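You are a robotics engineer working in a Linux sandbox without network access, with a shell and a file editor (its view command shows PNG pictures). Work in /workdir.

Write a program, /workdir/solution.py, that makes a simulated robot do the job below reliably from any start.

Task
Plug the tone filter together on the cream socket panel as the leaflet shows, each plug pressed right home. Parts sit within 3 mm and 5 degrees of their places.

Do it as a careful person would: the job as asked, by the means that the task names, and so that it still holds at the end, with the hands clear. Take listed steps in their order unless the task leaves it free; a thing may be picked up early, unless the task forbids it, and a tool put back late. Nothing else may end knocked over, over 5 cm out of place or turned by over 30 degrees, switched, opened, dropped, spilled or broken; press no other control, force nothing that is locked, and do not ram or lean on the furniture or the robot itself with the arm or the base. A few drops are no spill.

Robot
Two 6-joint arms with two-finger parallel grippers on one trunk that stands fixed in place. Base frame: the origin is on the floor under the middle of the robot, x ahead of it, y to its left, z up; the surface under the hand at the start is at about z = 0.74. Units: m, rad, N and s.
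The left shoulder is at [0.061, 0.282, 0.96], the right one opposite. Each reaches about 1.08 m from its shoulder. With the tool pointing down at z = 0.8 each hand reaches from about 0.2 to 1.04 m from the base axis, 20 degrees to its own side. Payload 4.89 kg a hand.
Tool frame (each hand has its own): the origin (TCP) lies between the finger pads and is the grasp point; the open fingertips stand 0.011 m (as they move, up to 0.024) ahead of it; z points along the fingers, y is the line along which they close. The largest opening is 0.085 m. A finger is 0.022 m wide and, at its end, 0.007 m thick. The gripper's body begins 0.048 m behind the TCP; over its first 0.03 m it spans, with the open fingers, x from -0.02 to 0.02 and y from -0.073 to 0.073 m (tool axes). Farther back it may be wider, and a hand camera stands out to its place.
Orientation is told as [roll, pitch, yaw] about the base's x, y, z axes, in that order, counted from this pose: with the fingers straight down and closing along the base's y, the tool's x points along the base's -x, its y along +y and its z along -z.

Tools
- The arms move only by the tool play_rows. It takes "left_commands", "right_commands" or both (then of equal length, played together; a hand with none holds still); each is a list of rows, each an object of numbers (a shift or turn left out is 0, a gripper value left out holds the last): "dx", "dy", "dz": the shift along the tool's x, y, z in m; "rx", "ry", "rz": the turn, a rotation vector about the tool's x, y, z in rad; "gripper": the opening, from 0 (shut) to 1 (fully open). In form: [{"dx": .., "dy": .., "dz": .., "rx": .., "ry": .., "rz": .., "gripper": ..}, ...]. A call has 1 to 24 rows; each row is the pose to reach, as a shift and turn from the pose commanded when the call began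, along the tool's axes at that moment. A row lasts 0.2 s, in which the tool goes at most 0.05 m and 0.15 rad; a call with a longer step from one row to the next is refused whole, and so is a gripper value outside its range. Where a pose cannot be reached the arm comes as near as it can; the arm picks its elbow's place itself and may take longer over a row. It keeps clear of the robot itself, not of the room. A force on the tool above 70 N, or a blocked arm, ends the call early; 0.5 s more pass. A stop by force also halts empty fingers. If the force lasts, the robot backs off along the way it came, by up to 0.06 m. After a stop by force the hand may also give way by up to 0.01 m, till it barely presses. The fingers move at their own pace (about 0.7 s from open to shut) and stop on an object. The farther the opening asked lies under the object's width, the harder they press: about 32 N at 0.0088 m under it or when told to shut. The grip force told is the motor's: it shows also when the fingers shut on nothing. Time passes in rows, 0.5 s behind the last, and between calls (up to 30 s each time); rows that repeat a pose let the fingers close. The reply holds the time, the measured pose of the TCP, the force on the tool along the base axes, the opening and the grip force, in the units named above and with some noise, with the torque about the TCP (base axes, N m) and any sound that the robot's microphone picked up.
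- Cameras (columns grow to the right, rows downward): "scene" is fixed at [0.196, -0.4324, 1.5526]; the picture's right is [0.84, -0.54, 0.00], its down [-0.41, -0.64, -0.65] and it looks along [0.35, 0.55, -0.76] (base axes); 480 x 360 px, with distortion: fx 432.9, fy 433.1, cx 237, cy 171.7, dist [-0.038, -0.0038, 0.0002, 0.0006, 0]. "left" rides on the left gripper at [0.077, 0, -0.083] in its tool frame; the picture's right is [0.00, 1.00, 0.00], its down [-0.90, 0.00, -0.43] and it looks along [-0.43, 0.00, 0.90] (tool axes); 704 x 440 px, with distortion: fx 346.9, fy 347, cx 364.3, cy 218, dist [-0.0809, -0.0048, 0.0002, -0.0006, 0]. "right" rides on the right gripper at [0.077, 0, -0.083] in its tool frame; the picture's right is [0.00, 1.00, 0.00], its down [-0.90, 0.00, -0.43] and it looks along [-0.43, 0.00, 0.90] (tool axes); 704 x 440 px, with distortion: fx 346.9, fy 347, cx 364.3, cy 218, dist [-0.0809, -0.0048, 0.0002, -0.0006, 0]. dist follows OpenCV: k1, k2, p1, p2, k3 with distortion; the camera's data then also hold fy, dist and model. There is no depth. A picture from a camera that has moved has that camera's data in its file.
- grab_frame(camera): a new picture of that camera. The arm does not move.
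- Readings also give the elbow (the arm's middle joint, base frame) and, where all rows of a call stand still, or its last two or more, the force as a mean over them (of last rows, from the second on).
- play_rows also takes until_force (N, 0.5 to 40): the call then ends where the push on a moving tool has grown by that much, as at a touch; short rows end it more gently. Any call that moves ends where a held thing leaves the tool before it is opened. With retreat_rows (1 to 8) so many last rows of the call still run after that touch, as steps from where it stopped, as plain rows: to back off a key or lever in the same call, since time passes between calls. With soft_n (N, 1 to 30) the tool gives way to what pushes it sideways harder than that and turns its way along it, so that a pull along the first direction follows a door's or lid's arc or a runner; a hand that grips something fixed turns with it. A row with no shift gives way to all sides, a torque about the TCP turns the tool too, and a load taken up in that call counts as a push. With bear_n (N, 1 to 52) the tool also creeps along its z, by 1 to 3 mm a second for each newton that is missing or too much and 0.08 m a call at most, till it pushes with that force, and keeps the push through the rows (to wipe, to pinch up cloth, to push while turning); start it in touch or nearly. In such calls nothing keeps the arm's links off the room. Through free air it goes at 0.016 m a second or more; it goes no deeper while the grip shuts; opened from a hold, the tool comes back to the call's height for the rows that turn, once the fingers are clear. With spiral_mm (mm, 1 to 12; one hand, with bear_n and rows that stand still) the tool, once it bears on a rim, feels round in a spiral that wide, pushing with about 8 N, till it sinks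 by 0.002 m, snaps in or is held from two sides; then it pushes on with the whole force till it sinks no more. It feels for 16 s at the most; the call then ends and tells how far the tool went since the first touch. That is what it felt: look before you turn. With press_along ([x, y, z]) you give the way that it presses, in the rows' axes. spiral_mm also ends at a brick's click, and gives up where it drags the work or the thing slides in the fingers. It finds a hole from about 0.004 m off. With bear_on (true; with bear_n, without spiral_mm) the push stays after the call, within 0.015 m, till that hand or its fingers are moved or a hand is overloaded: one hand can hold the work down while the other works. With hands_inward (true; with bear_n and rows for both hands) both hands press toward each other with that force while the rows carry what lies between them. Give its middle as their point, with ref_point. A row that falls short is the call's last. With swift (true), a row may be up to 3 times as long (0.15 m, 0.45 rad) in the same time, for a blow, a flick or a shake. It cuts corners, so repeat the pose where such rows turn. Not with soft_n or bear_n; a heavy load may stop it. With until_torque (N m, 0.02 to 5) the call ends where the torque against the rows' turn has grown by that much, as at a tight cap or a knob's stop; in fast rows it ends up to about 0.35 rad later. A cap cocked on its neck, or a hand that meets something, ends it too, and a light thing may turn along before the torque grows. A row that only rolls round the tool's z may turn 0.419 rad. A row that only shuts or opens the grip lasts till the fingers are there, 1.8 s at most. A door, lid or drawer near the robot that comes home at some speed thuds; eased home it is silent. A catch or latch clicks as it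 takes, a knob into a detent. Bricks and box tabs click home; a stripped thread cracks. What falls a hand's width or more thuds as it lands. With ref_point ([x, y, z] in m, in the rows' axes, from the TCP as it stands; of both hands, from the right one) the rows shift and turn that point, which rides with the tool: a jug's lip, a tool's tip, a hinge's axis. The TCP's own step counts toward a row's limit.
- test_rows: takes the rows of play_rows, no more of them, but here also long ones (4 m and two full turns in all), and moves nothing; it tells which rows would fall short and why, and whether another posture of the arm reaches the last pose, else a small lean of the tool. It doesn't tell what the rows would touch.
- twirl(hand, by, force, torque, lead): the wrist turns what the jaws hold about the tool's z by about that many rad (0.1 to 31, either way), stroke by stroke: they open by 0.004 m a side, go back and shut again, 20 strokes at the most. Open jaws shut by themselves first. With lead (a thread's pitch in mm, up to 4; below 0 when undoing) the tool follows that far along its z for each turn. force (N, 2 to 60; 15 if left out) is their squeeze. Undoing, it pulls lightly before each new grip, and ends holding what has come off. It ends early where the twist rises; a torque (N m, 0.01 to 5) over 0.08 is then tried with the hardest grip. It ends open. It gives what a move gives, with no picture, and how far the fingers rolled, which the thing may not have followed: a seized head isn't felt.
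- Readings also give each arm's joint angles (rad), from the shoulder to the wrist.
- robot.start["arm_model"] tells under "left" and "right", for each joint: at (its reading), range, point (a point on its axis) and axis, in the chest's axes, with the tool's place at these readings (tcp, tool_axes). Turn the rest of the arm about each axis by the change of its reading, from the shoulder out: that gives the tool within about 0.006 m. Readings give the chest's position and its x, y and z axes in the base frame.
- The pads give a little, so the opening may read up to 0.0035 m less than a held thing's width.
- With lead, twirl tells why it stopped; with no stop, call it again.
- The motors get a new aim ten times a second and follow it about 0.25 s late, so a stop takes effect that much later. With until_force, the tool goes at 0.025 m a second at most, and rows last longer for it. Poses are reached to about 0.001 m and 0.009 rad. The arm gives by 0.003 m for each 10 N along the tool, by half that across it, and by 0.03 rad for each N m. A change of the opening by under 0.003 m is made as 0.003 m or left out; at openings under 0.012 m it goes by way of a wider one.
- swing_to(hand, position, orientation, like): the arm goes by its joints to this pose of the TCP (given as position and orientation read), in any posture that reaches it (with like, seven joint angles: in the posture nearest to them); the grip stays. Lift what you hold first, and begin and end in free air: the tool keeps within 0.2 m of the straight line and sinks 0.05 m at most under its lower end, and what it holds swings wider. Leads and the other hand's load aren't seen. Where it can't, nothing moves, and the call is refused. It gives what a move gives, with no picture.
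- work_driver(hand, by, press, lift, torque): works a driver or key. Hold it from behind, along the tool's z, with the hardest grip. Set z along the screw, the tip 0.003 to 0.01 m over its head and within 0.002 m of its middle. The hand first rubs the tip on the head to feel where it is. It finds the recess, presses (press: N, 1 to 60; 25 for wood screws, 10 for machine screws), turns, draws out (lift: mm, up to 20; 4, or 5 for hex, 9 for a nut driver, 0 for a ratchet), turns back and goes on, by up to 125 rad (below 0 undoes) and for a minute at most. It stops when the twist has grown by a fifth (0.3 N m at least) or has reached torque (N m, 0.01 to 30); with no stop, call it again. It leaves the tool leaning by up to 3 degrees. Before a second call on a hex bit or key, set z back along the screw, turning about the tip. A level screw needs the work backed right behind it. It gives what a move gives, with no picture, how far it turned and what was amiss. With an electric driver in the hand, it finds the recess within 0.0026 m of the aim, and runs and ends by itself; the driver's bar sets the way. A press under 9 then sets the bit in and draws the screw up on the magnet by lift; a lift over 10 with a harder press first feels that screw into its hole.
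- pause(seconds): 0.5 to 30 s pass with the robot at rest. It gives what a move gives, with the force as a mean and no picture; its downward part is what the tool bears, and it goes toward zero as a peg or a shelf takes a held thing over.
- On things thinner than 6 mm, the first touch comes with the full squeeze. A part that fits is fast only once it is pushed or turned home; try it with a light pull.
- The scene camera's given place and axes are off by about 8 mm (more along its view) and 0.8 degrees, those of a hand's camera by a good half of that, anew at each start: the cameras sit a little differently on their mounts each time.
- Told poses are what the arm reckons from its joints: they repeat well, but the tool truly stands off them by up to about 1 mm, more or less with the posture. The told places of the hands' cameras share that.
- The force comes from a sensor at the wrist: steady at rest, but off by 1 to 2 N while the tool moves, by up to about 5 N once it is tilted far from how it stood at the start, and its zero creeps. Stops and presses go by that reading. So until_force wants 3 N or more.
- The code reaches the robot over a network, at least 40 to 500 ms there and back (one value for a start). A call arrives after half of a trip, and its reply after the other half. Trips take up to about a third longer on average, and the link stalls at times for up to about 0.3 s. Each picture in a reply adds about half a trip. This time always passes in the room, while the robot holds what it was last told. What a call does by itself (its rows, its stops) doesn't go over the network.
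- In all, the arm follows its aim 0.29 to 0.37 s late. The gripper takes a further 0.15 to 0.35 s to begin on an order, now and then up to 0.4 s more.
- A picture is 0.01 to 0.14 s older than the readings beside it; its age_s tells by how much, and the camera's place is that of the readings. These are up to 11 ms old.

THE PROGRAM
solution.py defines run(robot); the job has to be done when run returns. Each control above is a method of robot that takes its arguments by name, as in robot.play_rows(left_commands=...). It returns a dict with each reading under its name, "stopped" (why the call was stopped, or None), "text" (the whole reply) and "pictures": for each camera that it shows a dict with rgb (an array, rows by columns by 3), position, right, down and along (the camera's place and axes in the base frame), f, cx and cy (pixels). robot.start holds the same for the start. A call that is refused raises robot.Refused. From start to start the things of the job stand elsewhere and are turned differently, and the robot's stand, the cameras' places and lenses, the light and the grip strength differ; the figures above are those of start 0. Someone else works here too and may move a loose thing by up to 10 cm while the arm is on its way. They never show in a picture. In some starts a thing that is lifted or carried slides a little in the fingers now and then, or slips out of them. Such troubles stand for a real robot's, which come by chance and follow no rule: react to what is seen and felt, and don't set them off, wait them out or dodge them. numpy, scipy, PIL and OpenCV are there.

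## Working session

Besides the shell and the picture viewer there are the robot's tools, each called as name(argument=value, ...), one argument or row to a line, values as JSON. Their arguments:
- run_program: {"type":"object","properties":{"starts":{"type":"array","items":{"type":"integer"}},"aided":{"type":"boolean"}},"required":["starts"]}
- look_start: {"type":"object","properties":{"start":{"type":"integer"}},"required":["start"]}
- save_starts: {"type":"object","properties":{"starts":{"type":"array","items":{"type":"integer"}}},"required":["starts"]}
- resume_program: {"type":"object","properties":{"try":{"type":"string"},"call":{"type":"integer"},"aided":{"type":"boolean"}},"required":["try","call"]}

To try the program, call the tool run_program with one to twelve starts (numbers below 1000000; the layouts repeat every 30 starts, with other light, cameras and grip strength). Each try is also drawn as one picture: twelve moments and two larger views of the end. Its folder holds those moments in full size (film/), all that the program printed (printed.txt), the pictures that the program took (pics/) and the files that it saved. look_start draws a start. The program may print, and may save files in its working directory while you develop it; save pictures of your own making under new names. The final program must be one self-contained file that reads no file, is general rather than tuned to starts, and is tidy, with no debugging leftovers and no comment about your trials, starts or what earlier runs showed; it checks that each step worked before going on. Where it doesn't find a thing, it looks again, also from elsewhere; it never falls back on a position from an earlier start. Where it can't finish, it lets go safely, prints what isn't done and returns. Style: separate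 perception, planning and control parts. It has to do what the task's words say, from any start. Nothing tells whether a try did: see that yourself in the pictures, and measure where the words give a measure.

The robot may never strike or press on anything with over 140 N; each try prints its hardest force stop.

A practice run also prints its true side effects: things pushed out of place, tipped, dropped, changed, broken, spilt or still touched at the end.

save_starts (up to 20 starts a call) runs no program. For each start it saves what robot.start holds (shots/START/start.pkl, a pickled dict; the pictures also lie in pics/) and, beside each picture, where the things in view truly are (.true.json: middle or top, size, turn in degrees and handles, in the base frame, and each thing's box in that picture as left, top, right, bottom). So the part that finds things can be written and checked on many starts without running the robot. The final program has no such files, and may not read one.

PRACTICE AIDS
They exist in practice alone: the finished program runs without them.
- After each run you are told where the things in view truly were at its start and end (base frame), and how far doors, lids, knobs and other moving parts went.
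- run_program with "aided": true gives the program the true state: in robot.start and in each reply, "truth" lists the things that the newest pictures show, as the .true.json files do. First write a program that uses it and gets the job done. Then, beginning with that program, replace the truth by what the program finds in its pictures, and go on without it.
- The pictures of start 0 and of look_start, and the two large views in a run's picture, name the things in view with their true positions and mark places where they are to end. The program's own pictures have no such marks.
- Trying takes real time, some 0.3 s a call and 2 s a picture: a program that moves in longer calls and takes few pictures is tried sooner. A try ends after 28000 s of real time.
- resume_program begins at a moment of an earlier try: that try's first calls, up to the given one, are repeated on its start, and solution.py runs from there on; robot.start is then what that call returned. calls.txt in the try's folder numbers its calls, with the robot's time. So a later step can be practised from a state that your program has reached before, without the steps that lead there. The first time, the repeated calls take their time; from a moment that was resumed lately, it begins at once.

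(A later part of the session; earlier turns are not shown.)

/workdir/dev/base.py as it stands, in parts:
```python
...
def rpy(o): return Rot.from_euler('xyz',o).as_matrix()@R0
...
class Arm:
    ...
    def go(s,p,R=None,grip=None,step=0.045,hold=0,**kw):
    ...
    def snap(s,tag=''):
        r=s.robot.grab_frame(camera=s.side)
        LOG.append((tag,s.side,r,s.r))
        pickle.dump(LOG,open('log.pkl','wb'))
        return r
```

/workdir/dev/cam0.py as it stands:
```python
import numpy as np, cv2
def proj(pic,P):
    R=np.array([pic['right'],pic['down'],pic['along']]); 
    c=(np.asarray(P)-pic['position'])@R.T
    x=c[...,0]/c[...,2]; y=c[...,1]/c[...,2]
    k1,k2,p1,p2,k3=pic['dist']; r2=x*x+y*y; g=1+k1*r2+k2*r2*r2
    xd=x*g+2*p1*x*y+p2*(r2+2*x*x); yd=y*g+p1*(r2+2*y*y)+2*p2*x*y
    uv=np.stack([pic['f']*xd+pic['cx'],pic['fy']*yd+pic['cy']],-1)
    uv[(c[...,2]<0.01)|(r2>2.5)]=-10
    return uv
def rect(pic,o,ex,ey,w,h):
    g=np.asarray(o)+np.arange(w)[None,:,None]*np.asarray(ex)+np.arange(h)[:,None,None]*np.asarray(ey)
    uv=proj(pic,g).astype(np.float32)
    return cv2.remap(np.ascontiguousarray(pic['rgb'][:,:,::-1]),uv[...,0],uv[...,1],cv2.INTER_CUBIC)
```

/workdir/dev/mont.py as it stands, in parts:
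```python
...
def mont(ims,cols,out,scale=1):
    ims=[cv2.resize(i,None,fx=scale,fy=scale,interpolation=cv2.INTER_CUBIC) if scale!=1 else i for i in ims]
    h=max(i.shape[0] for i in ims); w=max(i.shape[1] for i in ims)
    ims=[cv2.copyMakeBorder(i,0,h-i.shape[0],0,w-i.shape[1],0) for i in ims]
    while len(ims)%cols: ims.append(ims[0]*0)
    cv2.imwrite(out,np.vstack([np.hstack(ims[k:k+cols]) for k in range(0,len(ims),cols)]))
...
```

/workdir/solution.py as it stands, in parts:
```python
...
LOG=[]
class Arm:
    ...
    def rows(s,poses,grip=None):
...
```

View /workdir/tmp/m.png

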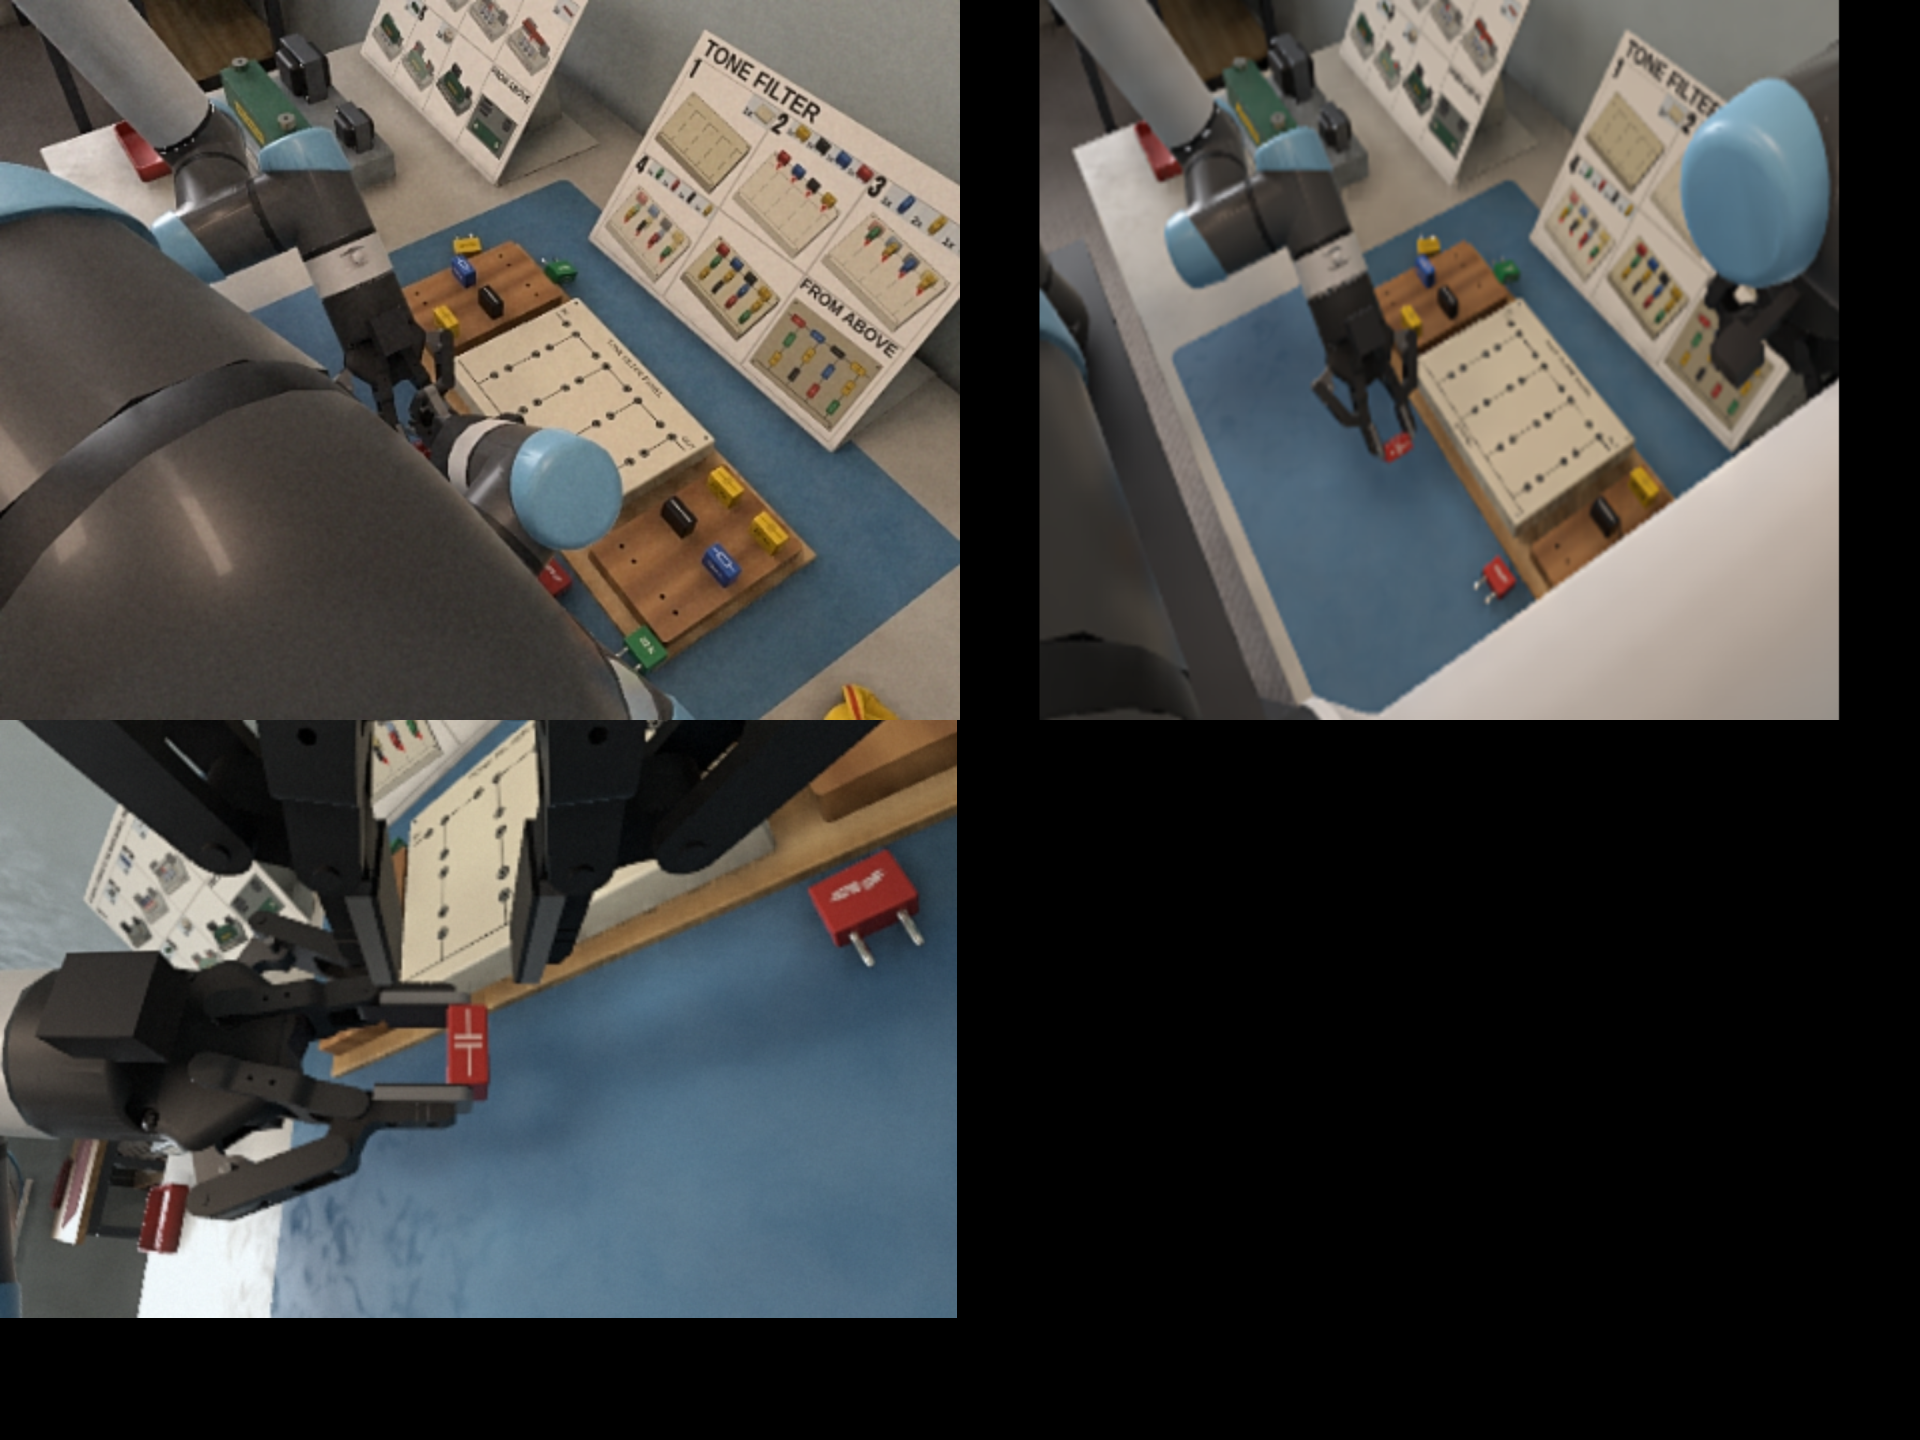

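```bash
cd /workdir; cat > dev/e4.py <<'E'
def frame(x,z):
    x=np.array(x,float); z=np.array(z,float); x/=np.linalg.norm(x); z/=np.linalg.norm(z)
    return np.column_stack([x,np.cross(z,x),z])
def run(robot):
    L=Arm(robot,'left'); Rr=Arm(robot,'right')
    RA=frame([0,1,-0.8],[0,-0.8,-1])
    Rr.go([0.5,-0.3,1.0])
    L.go([0.5,0.02,0.90],RA)
    def both(tag):
        r=robot.play_rows(left_commands=[{}])
        L.r=r; L.snap(tag); print(r['right_gripper_width'], list(r.keys()) if tag=='a' else '')
    Rr.go([0.5,-0.14,0.83],rpy([0,0,np.pi/2]),grip=0.5); both('a')
    Rr.go([0.5,-0.14,0.83],rpy([0,0,0]),grip=1); both('a')
    Rr.go([0.5,-0.11,0.83],rpy([0,0,0]),grip=1); both('a')
    for g in [0.5,0.28,0.0]:
        Rr.go([0.5,-0.11,0.83],rpy([0,0,np.pi/2]),grip=g,hold=2); both('g')
    Rr.go([0.5,-0.07,0.85],rpy([0,0,np.pi/2]),grip=0.5,hold=2); both('g')
    Rr.go([0.5,-0.14,0.80],rpy([0,0,np.pi/2]),grip=1,hold=2); both('g')
    Rr.go([0.5,-0.2,0.80],rpy([0,0,-np.pi/2]),grip=1,hold=2); both('g')
    Rr.go([0.5,-0.2,0.80],rpy([0,0,0]),grip=1,hold=2); both('g')
E
cat dev/base.py dev/e4.py > solution.py
sed -i 's/Rr.go(\[0.5,-0.14,0.83\]/Rr.go([0.5,-0.14,0.86]/; s/Rr.go(\[0.5,-0.11,0.83\]/Rr.go([0.5,-0.11,0.86]/; s/0.80\],rpy/0.85],rpy/; s/L.go(\[0.5,0.02,0.90\]/L.go([0.5,0.02,0.93]/' solution.py; sed -i 's/\[0\.5,/[0.42,/g' solution.py; tail -18 solution.py
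```

```text
    return np.column_stack([x,np.cross(z,x),z])
def run(robot):
    L=Arm(robot,'left'); Rr=Arm(robot,'right')
    RA=frame([0,1,-0.8],[0,-0.8,-1])
    Rr.go([0.42,-0.3,1.0])
    L.go([0.42,0.02,0.93],RA)
    def both(tag):
        r=robot.play_rows(left_commands=[{}])
        L.r=r; L.snap(tag); print(r['right_gripper_width'], list(r.keys()) if tag=='a' else '')
    Rr.go([0.42,-0.14,0.86],rpy([0,0,np.pi/2]),grip=0.5); both('a')
    Rr.go([0.42,-0.14,0.86],rpy([0,0,0]),grip=1); both('a')
    Rr.go([0.42,-0.11,0.86],rpy([0,0,0]),grip=1); both('a')
    for g in [0.42,0.28,0.0]:
        Rr.go([0.42,-0.11,0.86],rpy([0,0,np.pi/2]),grip=g,hold=2); both('g')
    Rr.go([0.42,-0.07,0.85],rpy([0,0,np.pi/2]),grip=0.5,hold=2); both('g')
    Rr.go([0.42,-0.14,0.85],rpy([0,0,np.pi/2]),grip=1,hold=2); both('g')
    Rr.go([0.42,-0.2,0.85],rpy([0,0,-np.pi/2]),grip=1,hold=2); both('g')
    Rr.go([0.42,-0.2,0.85],rpy([0,0,0]),grip=1,hold=2); both('g')
```

run_program(
  starts=[3],
  aided=true,
)

```text
start 3: the program ran to its end; ended at 48 s after 33 calls; force stops 0; side effects: none; picture: runs/007_start3/film.png
truly, at the start (base frame, m): red capacitor plug middle [0.573, 0.279, 0.775], turned -90.0 degrees; blue resistor plug middle [0.635, 0.279, 0.775], turned -90.0 degrees; black link plug middle [0.635, 0.217, 0.775], turned -90.0 degrees; yellow capacitor plug middle [0.573, 0.217, 0.775], turned -90.0 degrees; green resistor plug middle [0.751, 0.235, 0.75], turned 95.0 degrees; yellow capacitor plug middle [0.666, 0.342, 0.748], turned -155.0 degrees; blue resistor plug middle [0.635, -0.189, 0.775], turned -90.0 degrees; yellow capacitor plug middle [0.697, -0.127, 0.775], turned -90.0 degrees; yellow capacitor plug middle [0.697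, -0.189, 0.775], turned -90.0 degrees; black link plug middle [0.635, -0.127, 0.775], turned -90.0 degrees; red capacitor plug middle [0.519, -0.113, 0.75], turned -95.0 degrees; green resistor plug middle [0.573, -0.189, 0.775], turned -90.0 degrees; cream socket panel middle [0.635, 0.045, 0.766], turned -90.0 degrees; yellow duster middle [0.595, -0.406, 0.758], its own corners [[0.642, -0.38, 0.741], [0.683, -0.457, 0.752], [0.507, -0.413, 0.741], [0.488, -0.333, 0.742]], 24% lying open; plug-in kit board middle [0.635, 0.045, 0.755], turned -90.0 degrees; bulged capacitor middle [0.55, 0.46, 0.775], turned -90.0 degrees
truly, at the end (base frame, m): red capacitor plug middle [0.573, 0.279, 0.775], turned -90.0 degrees; blue resistor plug middle [0.635, 0.279, 0.775], turned -90.0 degrees; black link plug middle [0.635, 0.217, 0.775], turned -90.0 degrees; yellow capacitor plug middle [0.573, 0.217, 0.775], turned -90.0 degrees; green resistor plug middle [0.751, 0.235, 0.75], turned 95.0 degrees; yellow capacitor plug middle [0.666, 0.342, 0.748], turned -155.0 degrees; blue resistor plug middle [0.635, -0.189, 0.775], turned -90.0 degrees; yellow capacitor plug middle [0.697, -0.127, 0.775], turned -90.0 degrees; yellow capacitor plug middle [0.697, -0.189, 0.775], turned -90.0 degrees; black link plug middle [0.635, -0.127, 0.775], turned -90.0 degrees; red capacitor plug middle [0.519, -0.113, 0.75], turned -95.0 degrees; green resistor plug middle [0.573, -0.189, 0.775], turned -90.0 degrees; cream socket panel middle [0.635, 0.045, 0.766], turned -90.0 degrees; plug-in kit board middle [0.635, 0.045, 0.755], turned -90.0 degrees; yellow duster middle [0.595, -0.406, 0.758], its own corners [[0.642, -0.38, 0.741], [0.683, -0.457, 0.752], [0.507, -0.413, 0.741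], [0.488, -0.333, 0.742]], 24% lying open
  0.8606] rerr [0.    0.    0.002] F [-0.1, -0.5, -0.3] w 0.0852 0.2 stop None pics [] t 13.2 1.55
0.0852 ['stopped', 'text', 'time', 'left_position', 'left_orientation', 'left_ft_force', 'left_mean force', 'left_ft_torque', 'left_gripper_width', 'left_gripper_force', 'left_joint angles', 'left_elbow', 'right_position', 'right_orientation', 'right_ft_force', 'right_mean force', 'right_ft_torque', 'right_gripper_width', 'right_gripper_force', 'right_joint angles', 'right_elbow', "left joints allow a turn about the tool's z of", 'chest position', 'chest axes', 'truth', 'pictures']
right go [ 0.42 -0.11  0.86] meas [ 0.4206 -0.1101  0.8605] rerr [-0.003 -0.     0.002] F [-0.2, -0.6, -0.1] w 0.0852 0.1 stop None pics [] t 15.6 0.61
0.0852 ['stopped', 'text', 'time', 'left_position', 'left_orientation', 'left_ft_force', 'left_mean force', 'left_ft_torque', 'left_gripper_width', 'left_gripper_force', 'left_joint angles', 'left_elbow', 'right_position', 'right_orientation', 'right_ft_force', 'right_mean force', 'right_ft_torque', 'right_gripper_width', 'right_gripper_force', 'right_joint angles', 'right_elbow', "left joints allow a turn about the tool's z of", 'chest position', 'chest axes', 'truth', 'pictures']
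right go [ 0.42 -0.11  0.86] meas [ 0.4206 -0.1101  0.8605] rerr [ 0.      0.002  -0.0018] F [-0.1, -0.3, -0.1] w 0.036 0.0 stop None pics [] t 20.7 1.68
0.036 
right go [ 0.42 -0.11  0.86] meas [ 0.4206 -0.1101  0.8606] rerr [ 0.      0.002  -0.0018] F [-0.1, -0.5, -0.1] w 0.0241 0.0 stop None pics [] t 23.7 0.76
0.0241 
right go [ 0.42 -0.11  0.86] meas [ 0.4206 -0.1101  0.8606] rerr [ 0.      0.002  -0.0018] F [0.0, -0.6, 0.0] w 0.0 35.4 stop None pics [] t 26.9 0.87
0.0 
right go [ 0.42 -0.07  0.85] meas [ 0.4203 -0.0699  0.8501] rerr [ 0.003   0.005  -0.0038] F [-0.2, 0.0, 0.1] w 0.0424 0.1 stop None pics [] t 30.4 1.31
0.0424 
right go [ 0.42 -0.14  0.85] meas [ 0.4196 -0.1399  0.8501] rerr [-0.002   0.002  -0.0018] F [-0.3, 0.3, -0.4] w 0.0852 0.0 stop None pics [] t 33.4 0.78
0.0852 
right go [ 0.42 -0.2   0.85] meas [ 0.42   -0.1998  0.8501] rerr [ 0.     -0.002   0.0008] F [0.1, -0.2, -0.4] w 0.0852 0.1 stop None pics [] t 40.5 2.48
right go [ 0.42 -0.2   0.85] meas [ 0.42   -0.1997  0.8501] rerr [ 0.     -0.002   0.0018] F [0.2, 0.3, -0.4] w 0.0852 0.1 stop None pics [] t 41.6 0.8
0.0852 
right go [ 0.42 -0.2   0.85] meas [ 0.4199 -0.1995  0.8501] rerr [ 0.003 -0.002 -0.005] F [0.1, 0.2, -0.1] w 0.0852 0.0 stop None pics [] t 46.6 1.73
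0.0852
```

```bash
cd /workdir; python3 - <<'E'
import sys; sys.path.insert(0,'dev')
from cam0 import *; from mont import mont; from base import rpy
import pickle
log=pickle.load(open('runs/007_start3/log.pkl','rb'))
ims=[]
for i,ax in [(3,1),(4,1),(7,1),(1,0),(9,0),(8,1)]:
    p=log[i][2]['pictures']['left']; r=log[i][3]
    P=np.array(r['right_position']); R=rpy(r['right_orientation'])
    s=0.00028; o=P-R[:,ax]*0.11-R[:,2]*0.17
    im=rect(p,o,R[:,ax]*s,R[:,2]*s,int(0.22/s),int(0.21/s))
    im=(255*(im/255.)**0.55).astype(np.uint8)
    for y in np.arange(-0.10,0.11,0.01):
        u=int(round((y+0.11)/s)); im[::3,u]=(0,255,255) if abs(y)<1e-6 else (255,0,255); cv2.putText(im,f'{y*1000:.0f}',(u-12,12),0,0.35,(0,255,0))
    for x in np.arange(-0.16,0.04,0.01):
        v=int(round((x+0.17)/s)); im[v,::3]=(0,255,255) if abs(x)<1e-6 else (255,0,255); cv2.putText(im,f'{x*1000:.0f}',(2,v+3),0,0.35,(0,255,0))
    ims.append(im)
mont(ims[:4],2,'tmp/m.png'); mont(ims[4:],2,'tmp/m1.png')
E
```

```text
(no output)
```

View /workdir/tmp/m.png

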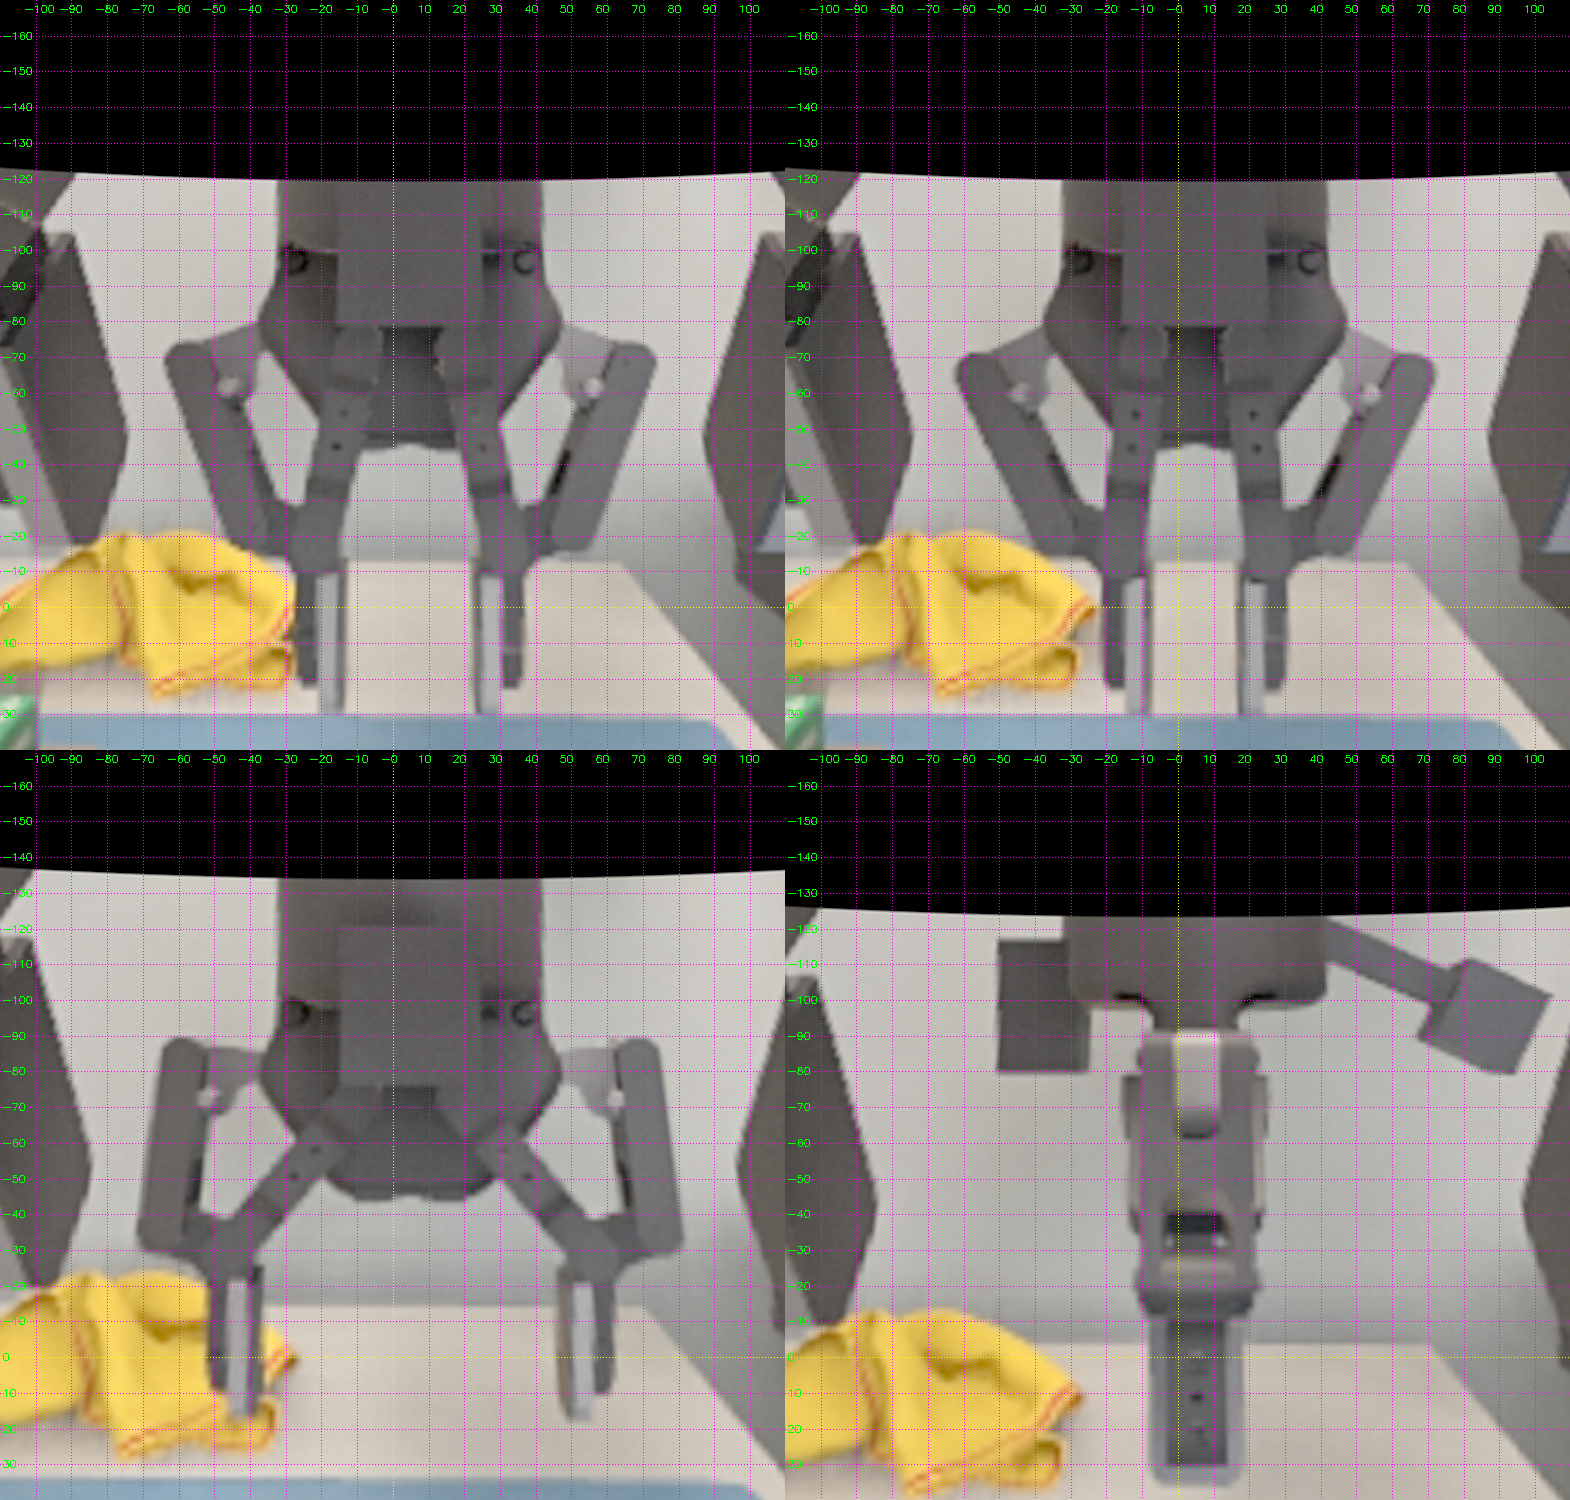

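View /workdir/tmp/m1.png

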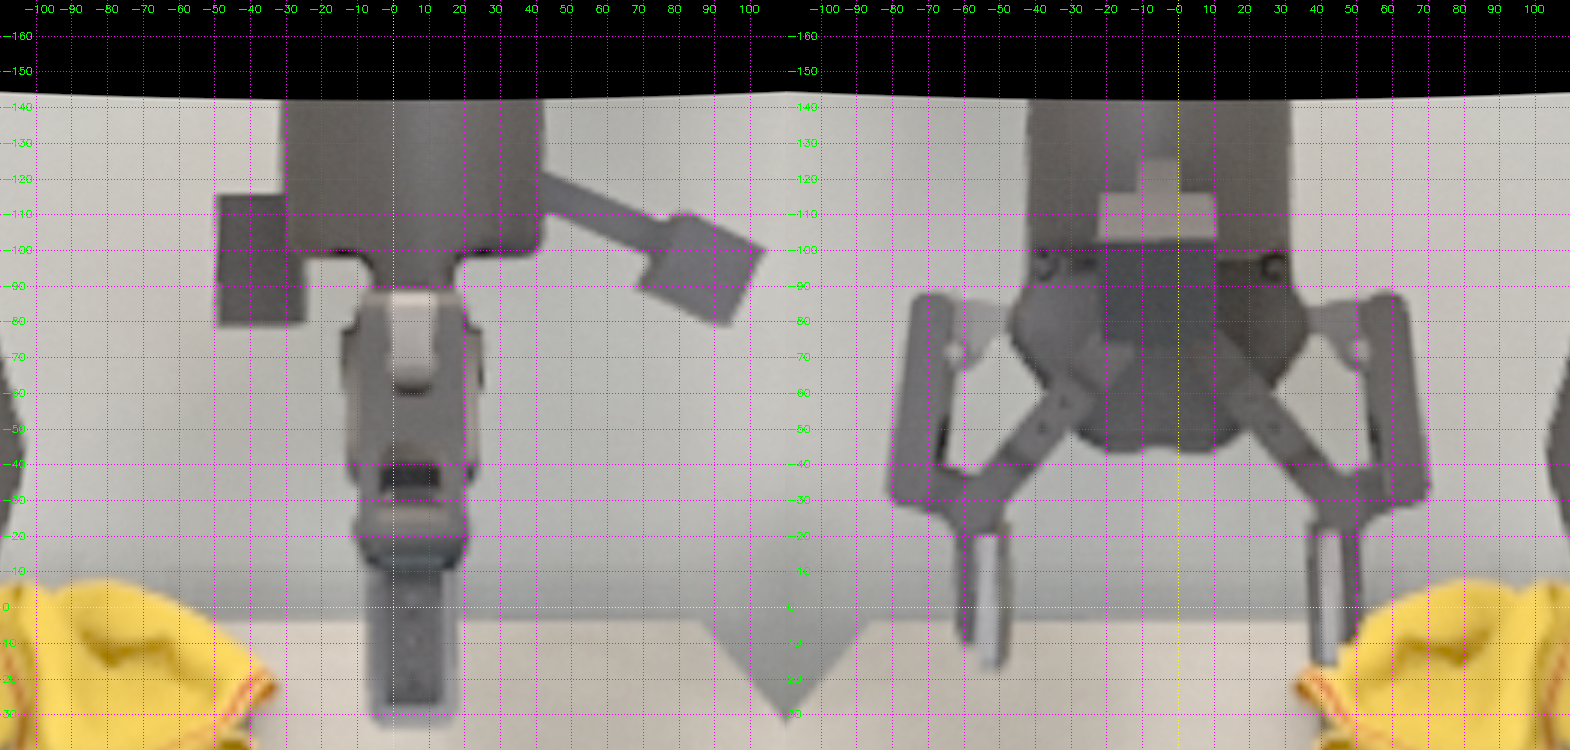

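```bash
cd /workdir; mkdir -p src; cat > src/a_geometry.py <<'E'
"""Plug the tone filter together on the socket panel, as its leaflet shows.

The program finds the panel, calibrates both hand cameras on its sockets, reads the plan off the leaflet and
fills the rows in the leaflet's order. A standing plug is carried straight to its sockets; a lying one is
turned pins down by passing it from one hand to the other.

Poses are 4 x 4 matrices, lengths are in metres.
"""
import itertools
from dataclasses import dataclass, field

import cv2
import numpy as np
from scipy import ndimage
from scipy.optimize import least_squares, linear_sum_assignment
from scipy.spatial.transform import Rotation

# ======================================================================================================
# Geometry
# ======================================================================================================

X, Y, Z = np.eye(3)
SIDES = ("left", "right")
OTHER = {"left": "right", "right": "left"}
OUTWARD = {"left": 1.0, "right": -1.0}
TOOL_DOWN = np.diag([-1.0, 1.0, -1.0])


def pose(axes=None, place=None):
    result = np.eye(4)
    if axes is not None:
        result[:3, :3] = axes
    if place is not None:
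        result[:3, 3] = place
    return result


def inverse(frame):
    return pose(frame[:3, :3].T, -frame[:3, :3].T @ frame[:3, 3])


def apply(frame, points):
    return np.asarray(points) @ frame[:3, :3].T + frame[:3, 3]


def shifted(frame, offset):
    return pose(frame[:3, :3], frame[:3, 3] + offset)


def turn(vector):
    return Rotation.from_rotvec(vector).as_matrix()


def turn_vector(axes):
    return Rotation.from_matrix(axes).as_rotvec()


def nudge(values):
    """The pose of three shifts followed by a rotation vector."""
    return pose(turn(values[3:6]), values[:3])


def unit(vector):
    return np.asarray(vector, float) / np.linalg.norm(vector)


def axes_from(x, z):
    z = unit(z)
    x = unit(x - np.dot(x, z) * z)
    return np.column_stack([x, np.cross(z, x), z])


def tool_axes(spin=0.0, lean=(0.0, 0.0)):
    """A tool that points down, is spun about the vertical and then leant about the base's x and y."""
    return turn([lean[0], lean[1], 0.0]) @ turn(spin * Z) @ TOOL_DOWN


def spin_and_lean(axes):
    normal = np.cross(-Z, axes[:, 2])
    size = np.linalg.norm(normal)
    lean = normal * np.arctan2(size, -axes[2, 2]) / max(size, 1e-9)
    flat = turn(-lean) @ axes @ TOOL_DOWN
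    return np.arctan2(flat[1, 0], flat[0, 0]), lean[:2]


def wrap(angle):
    return (angle + np.pi) % (2 * np.pi) - np.pi


def lattice(*axes):
    return np.stack(np.meshgrid(*axes, indexing="ij"), -1).reshape(-1, len(axes))


@dataclass
class Box:
    frame: np.ndarray
    half: np.ndarray

    @staticmethod
    def spanning(low, high, frame=None):
        low, high = np.array(low, float), np.array(high, float)
        middle = pose(place=(low + high) / 2)
        return Box(middle if frame is None else frame @ middle, np.abs(high - low) / 2)

    def moved(self, frame):
        return Box(frame @ self.frame, self.half)

    def corners(self):
        return apply(self.frame, lattice(*[(-1, 1)] * 3) * self.half)

    def surface(self, pitch):
        points = lattice(*[np.linspace(-h, h, max(2, int(np.ceil(2 * h / pitch)) + 1)) for h in self.half])
        return apply(self.frame, points[(np.abs(points) > self.half - 1e-9).any(1)])

    def distance(self, points):
        """How far the points lie outside the box (below zero inside)."""
        excess = np.abs((points - self.frame[:3, 3]) @ self.frame[:3, :3]) - self.half
        return np.linalg.norm(np.maximum(excess, 0), axis=-1) + np.minimum(excess.max(-1), 0)

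    def hides(self, eye, points):
        """Whether the box lies on the lines of sight from the eye to the points."""
        start = (eye - self.frame[:3, 3]) @ self.frame[:3, :3]
        way = (points - eye) @ self.frame[:3, :3]
        way = np.where(np.abs(way) < 1e-12, 1e-12, way)
        low, high = (-self.half - start) / way, (self.half - start) / way
        enter, leave = np.minimum(low, high).max(-1), np.maximum(low, high).min(-1)
        return (enter < leave) & (enter < 1) & (leave > 0)


E
cat > src/dev_log.py <<'E'


# ---- dev logger
import pickle as _pk, time as _tm, traceback as _tb
class _Logged:
    def __init__(s,robot):
        s._r=robot; s.start=robot.start; s.Refused=robot.Refused; s.f=open('calls.pkl','wb'); _pk.dump(('start',{},robot.start),s.f); s.n=0; s.truth=robot.start.get('truth')
    def __getattr__(s,name):
        def call(**kw):
            try: r=getattr(s._r,name)(**kw)
            except s._r.Refused as e:
                _pk.dump((name,kw,{'refused':str(e)}),s.f); s.f.flush(); raise
            s.n+=1
            if r.get('truth'): s.truth=r['truth']
            _pk.dump((name,kw,r),s.f); s.f.flush()
            return r
        return call
_run=run
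def run(robot):
    _run(_Logged(robot))
E
cat > dev/collect.py <<'E'
class Arms:
    def __init__(s,robot):
        s.robot=robot; s.reply=robot.start; s.aim={k:s.pose(k) for k in SIDES}; s.spin={k:0. for k in SIDES}
    def pose(s,side):
        return pose(Rotation.from_euler('xyz',s.reply[side+'_orientation']).as_matrix()@TOOL_DOWN,s.reply[side+'_position'])
    def go(s,side,T,grip=None,step=0.047,**kw):
        A=s.aim[side]; s0,l0=spin_and_lean(A[:3,:3]); s1,l1=spin_and_lean(T[:3,:3])
        n=max(1,int(np.ceil(max(np.linalg.norm(T[:3,3]-A[:3,3])/step,np.hypot(s1-s0,np.linalg.norm(l1-l0))/0.135))))
        P=[pose(tool_axes(s0+(s1-s0)*k/n,l0+(l1-l0)*k/n),A[:3,3]+(T[:3,3]-A[:3,3])*k/n) for k in range(1,n+1)]
        while P:
            ch,P=P[:24],P[24:]; rows=[]
            for Q in ch:
                D=inverse(s.aim[side])@Q
                row=dict(zip(('dx','dy','dz','rx','ry','rz'),map(float,[*D[:3,3],*turn_vector(D[:3,:3])])))
                if grip is not None: row['gripper']=grip
                rows.append(row)
            s.reply=s.robot.play_rows(**{side+'_commands':rows},**kw); s.aim[side]=ch[-1]
            if s.reply['stopped']: print(s.reply['stopped'],s.reply['text'].split('\n')[-3:]); s.aim[side]=s.pose(side); break
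def run(robot):
    A=Arms(robot); LOG=[]
    def snap(side,tag):
        r=robot.grab_frame(camera=side); LOG.append((tag,side,r,A.reply)); _pk.dump(LOG,open('log.pkl','wb')); return r
    tr=robot.start['truth']
    o=[np.array([t['centre'][0],t['centre'][1]-0.172,0]) for t in tr if t['name']=='black link plug'][0]
    park={k:pose(tool_axes(),[0.42,0.48*OUTWARD[k],1.0]) for k in SIDES}
    A.go('right',park['right'])
    for side in SIDES:
        s=OUTWARD[side]
        if side=='left':
            A.go(side,pose(tool_axes(0,(0,0.15)),[0.6,0,1.03])); snap(side,'lookout')
            A.go(side,pose(tool_axes(0,(0,-0.3)),o+[0.03,0,1.0])); snap(side,'foot')
        else:
            A.go(side,pose(tool_axes(0,(0,-0.55)),o+[0.11,-0.13,0.93])); snap(side,'plan')
        A.go(side,pose(tool_axes(0,(0,0.43)),o+[0.07,0,0.93])); snap(side,'cal')
        A.go(side,pose(tool_axes(0,(0,-0.35)),o+[-0.03,0,0.90])); snap(side,'cal')
        A.go(side,pose(tool_axes(0),o+[0.02,0,0.88])); snap(side,'cal')
        A.go(side,pose(tool_axes(-s*np.pi/2),o+[0.0,-s*0.02,0.88])); snap(side,'cal')
        A.go(side,pose(tool_axes(-s*np.pi/2,(-s*0.35,0)),o+[0.0,s*0.03,0.90])); snap(side,'cal')
        for x,y,z,p in [(0.07,0.19,1.0,0.15),(0.07,0.31,1.0,0.15),(-0.1,0.29,1.0,0.15),(-0.1,0.13,1.0,0.15)]:
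            A.go(side,pose(tool_axes(0,(0,p)),o+[x,s*y,z])); r=snap(side,'survey')
        for t in tr:
            if 'plug' in t['name'] and t['tilt'] and (t['centre'][1]-o[1])*s>0:
                c=np.array(t['centre'])
                for d in [(0.03,0.07,0.13),(0.03,-0.07,0.13),(-0.03,0,0.115)]:
                    A.go(side,pose(tool_axes(0),c+d)); snap(side,'close %s %.3f %.3f'%(t['name'].split()[0],c[0],c[1]))
        rack=[t for t in tr if 'plug' in t['name'] and 'board' not in t['name'] and not t['tilt'] and (t['centre'][1]-o[1])*s>0]
        rack.sort(key=lambda t:t['name'].startswith('yellow'))
        for k,t in enumerate(rack[:2]):
            c=np.array(t['centre']); R=tool_axes(-s*np.pi/2)
            A.go(side,shifted(A.aim[side],[0,0,0.9-A.aim[side][2,3]]))
            A.go(side,pose(R,[c[0],c[1],0.88]),grip=0.36); snap(side,'pre '+t['name'].split()[0])
            A.go(side,pose(R,[c[0],c[1],0.797])); A.go(side,A.aim[side],grip=0)
            A.go(side,pose(R,[c[0],c[1],0.88])); snap(side,'held '+t['name'].split()[0])
            if k==0: p=o+[0.057,s*0.0285,0]
            else: p=o+[0.0095,0.076 if s>0 else -0.038,0]; R=tool_axes(0)
            A.go(side,pose(R,p+[0,0,0.88])); A.go(side,pose(R,p+[0,0,0.842])); r=snap(side,'over '+t['name'].split()[0])
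            for q in r['truth']:
                if q['name']==t['name'] and q['centre'][2]>0.8: print('INHAND',q['name'],np.round(apply(inverse(A.pose(side)),q['centre']),4),q['yaw'],q['tilt'],A.reply[side+'_gripper_width'])
            A.go(side,pose(R,p+[0,0,0.785]),step=0.005,until_force=30); print(A.reply[side+'_position']); snap(side,'in '+t['name'].split()[0])
            A.go(side,A.aim[side],grip=0.36); A.go(side,pose(R,p+[0,0,0.88])); snap(side,'done '+t['name'].split()[0])
        A.go(side,shifted(A.aim[side],[0,0,0.95-A.aim[side][2,3]]),grip=1.0)
        A.go(side,park[side],grip=1.0)
E
cat src/a_geometry.py dev/collect.py > solution.py; echo "import pickle as _pk" >> solution.py
```

```text
(no output)
```

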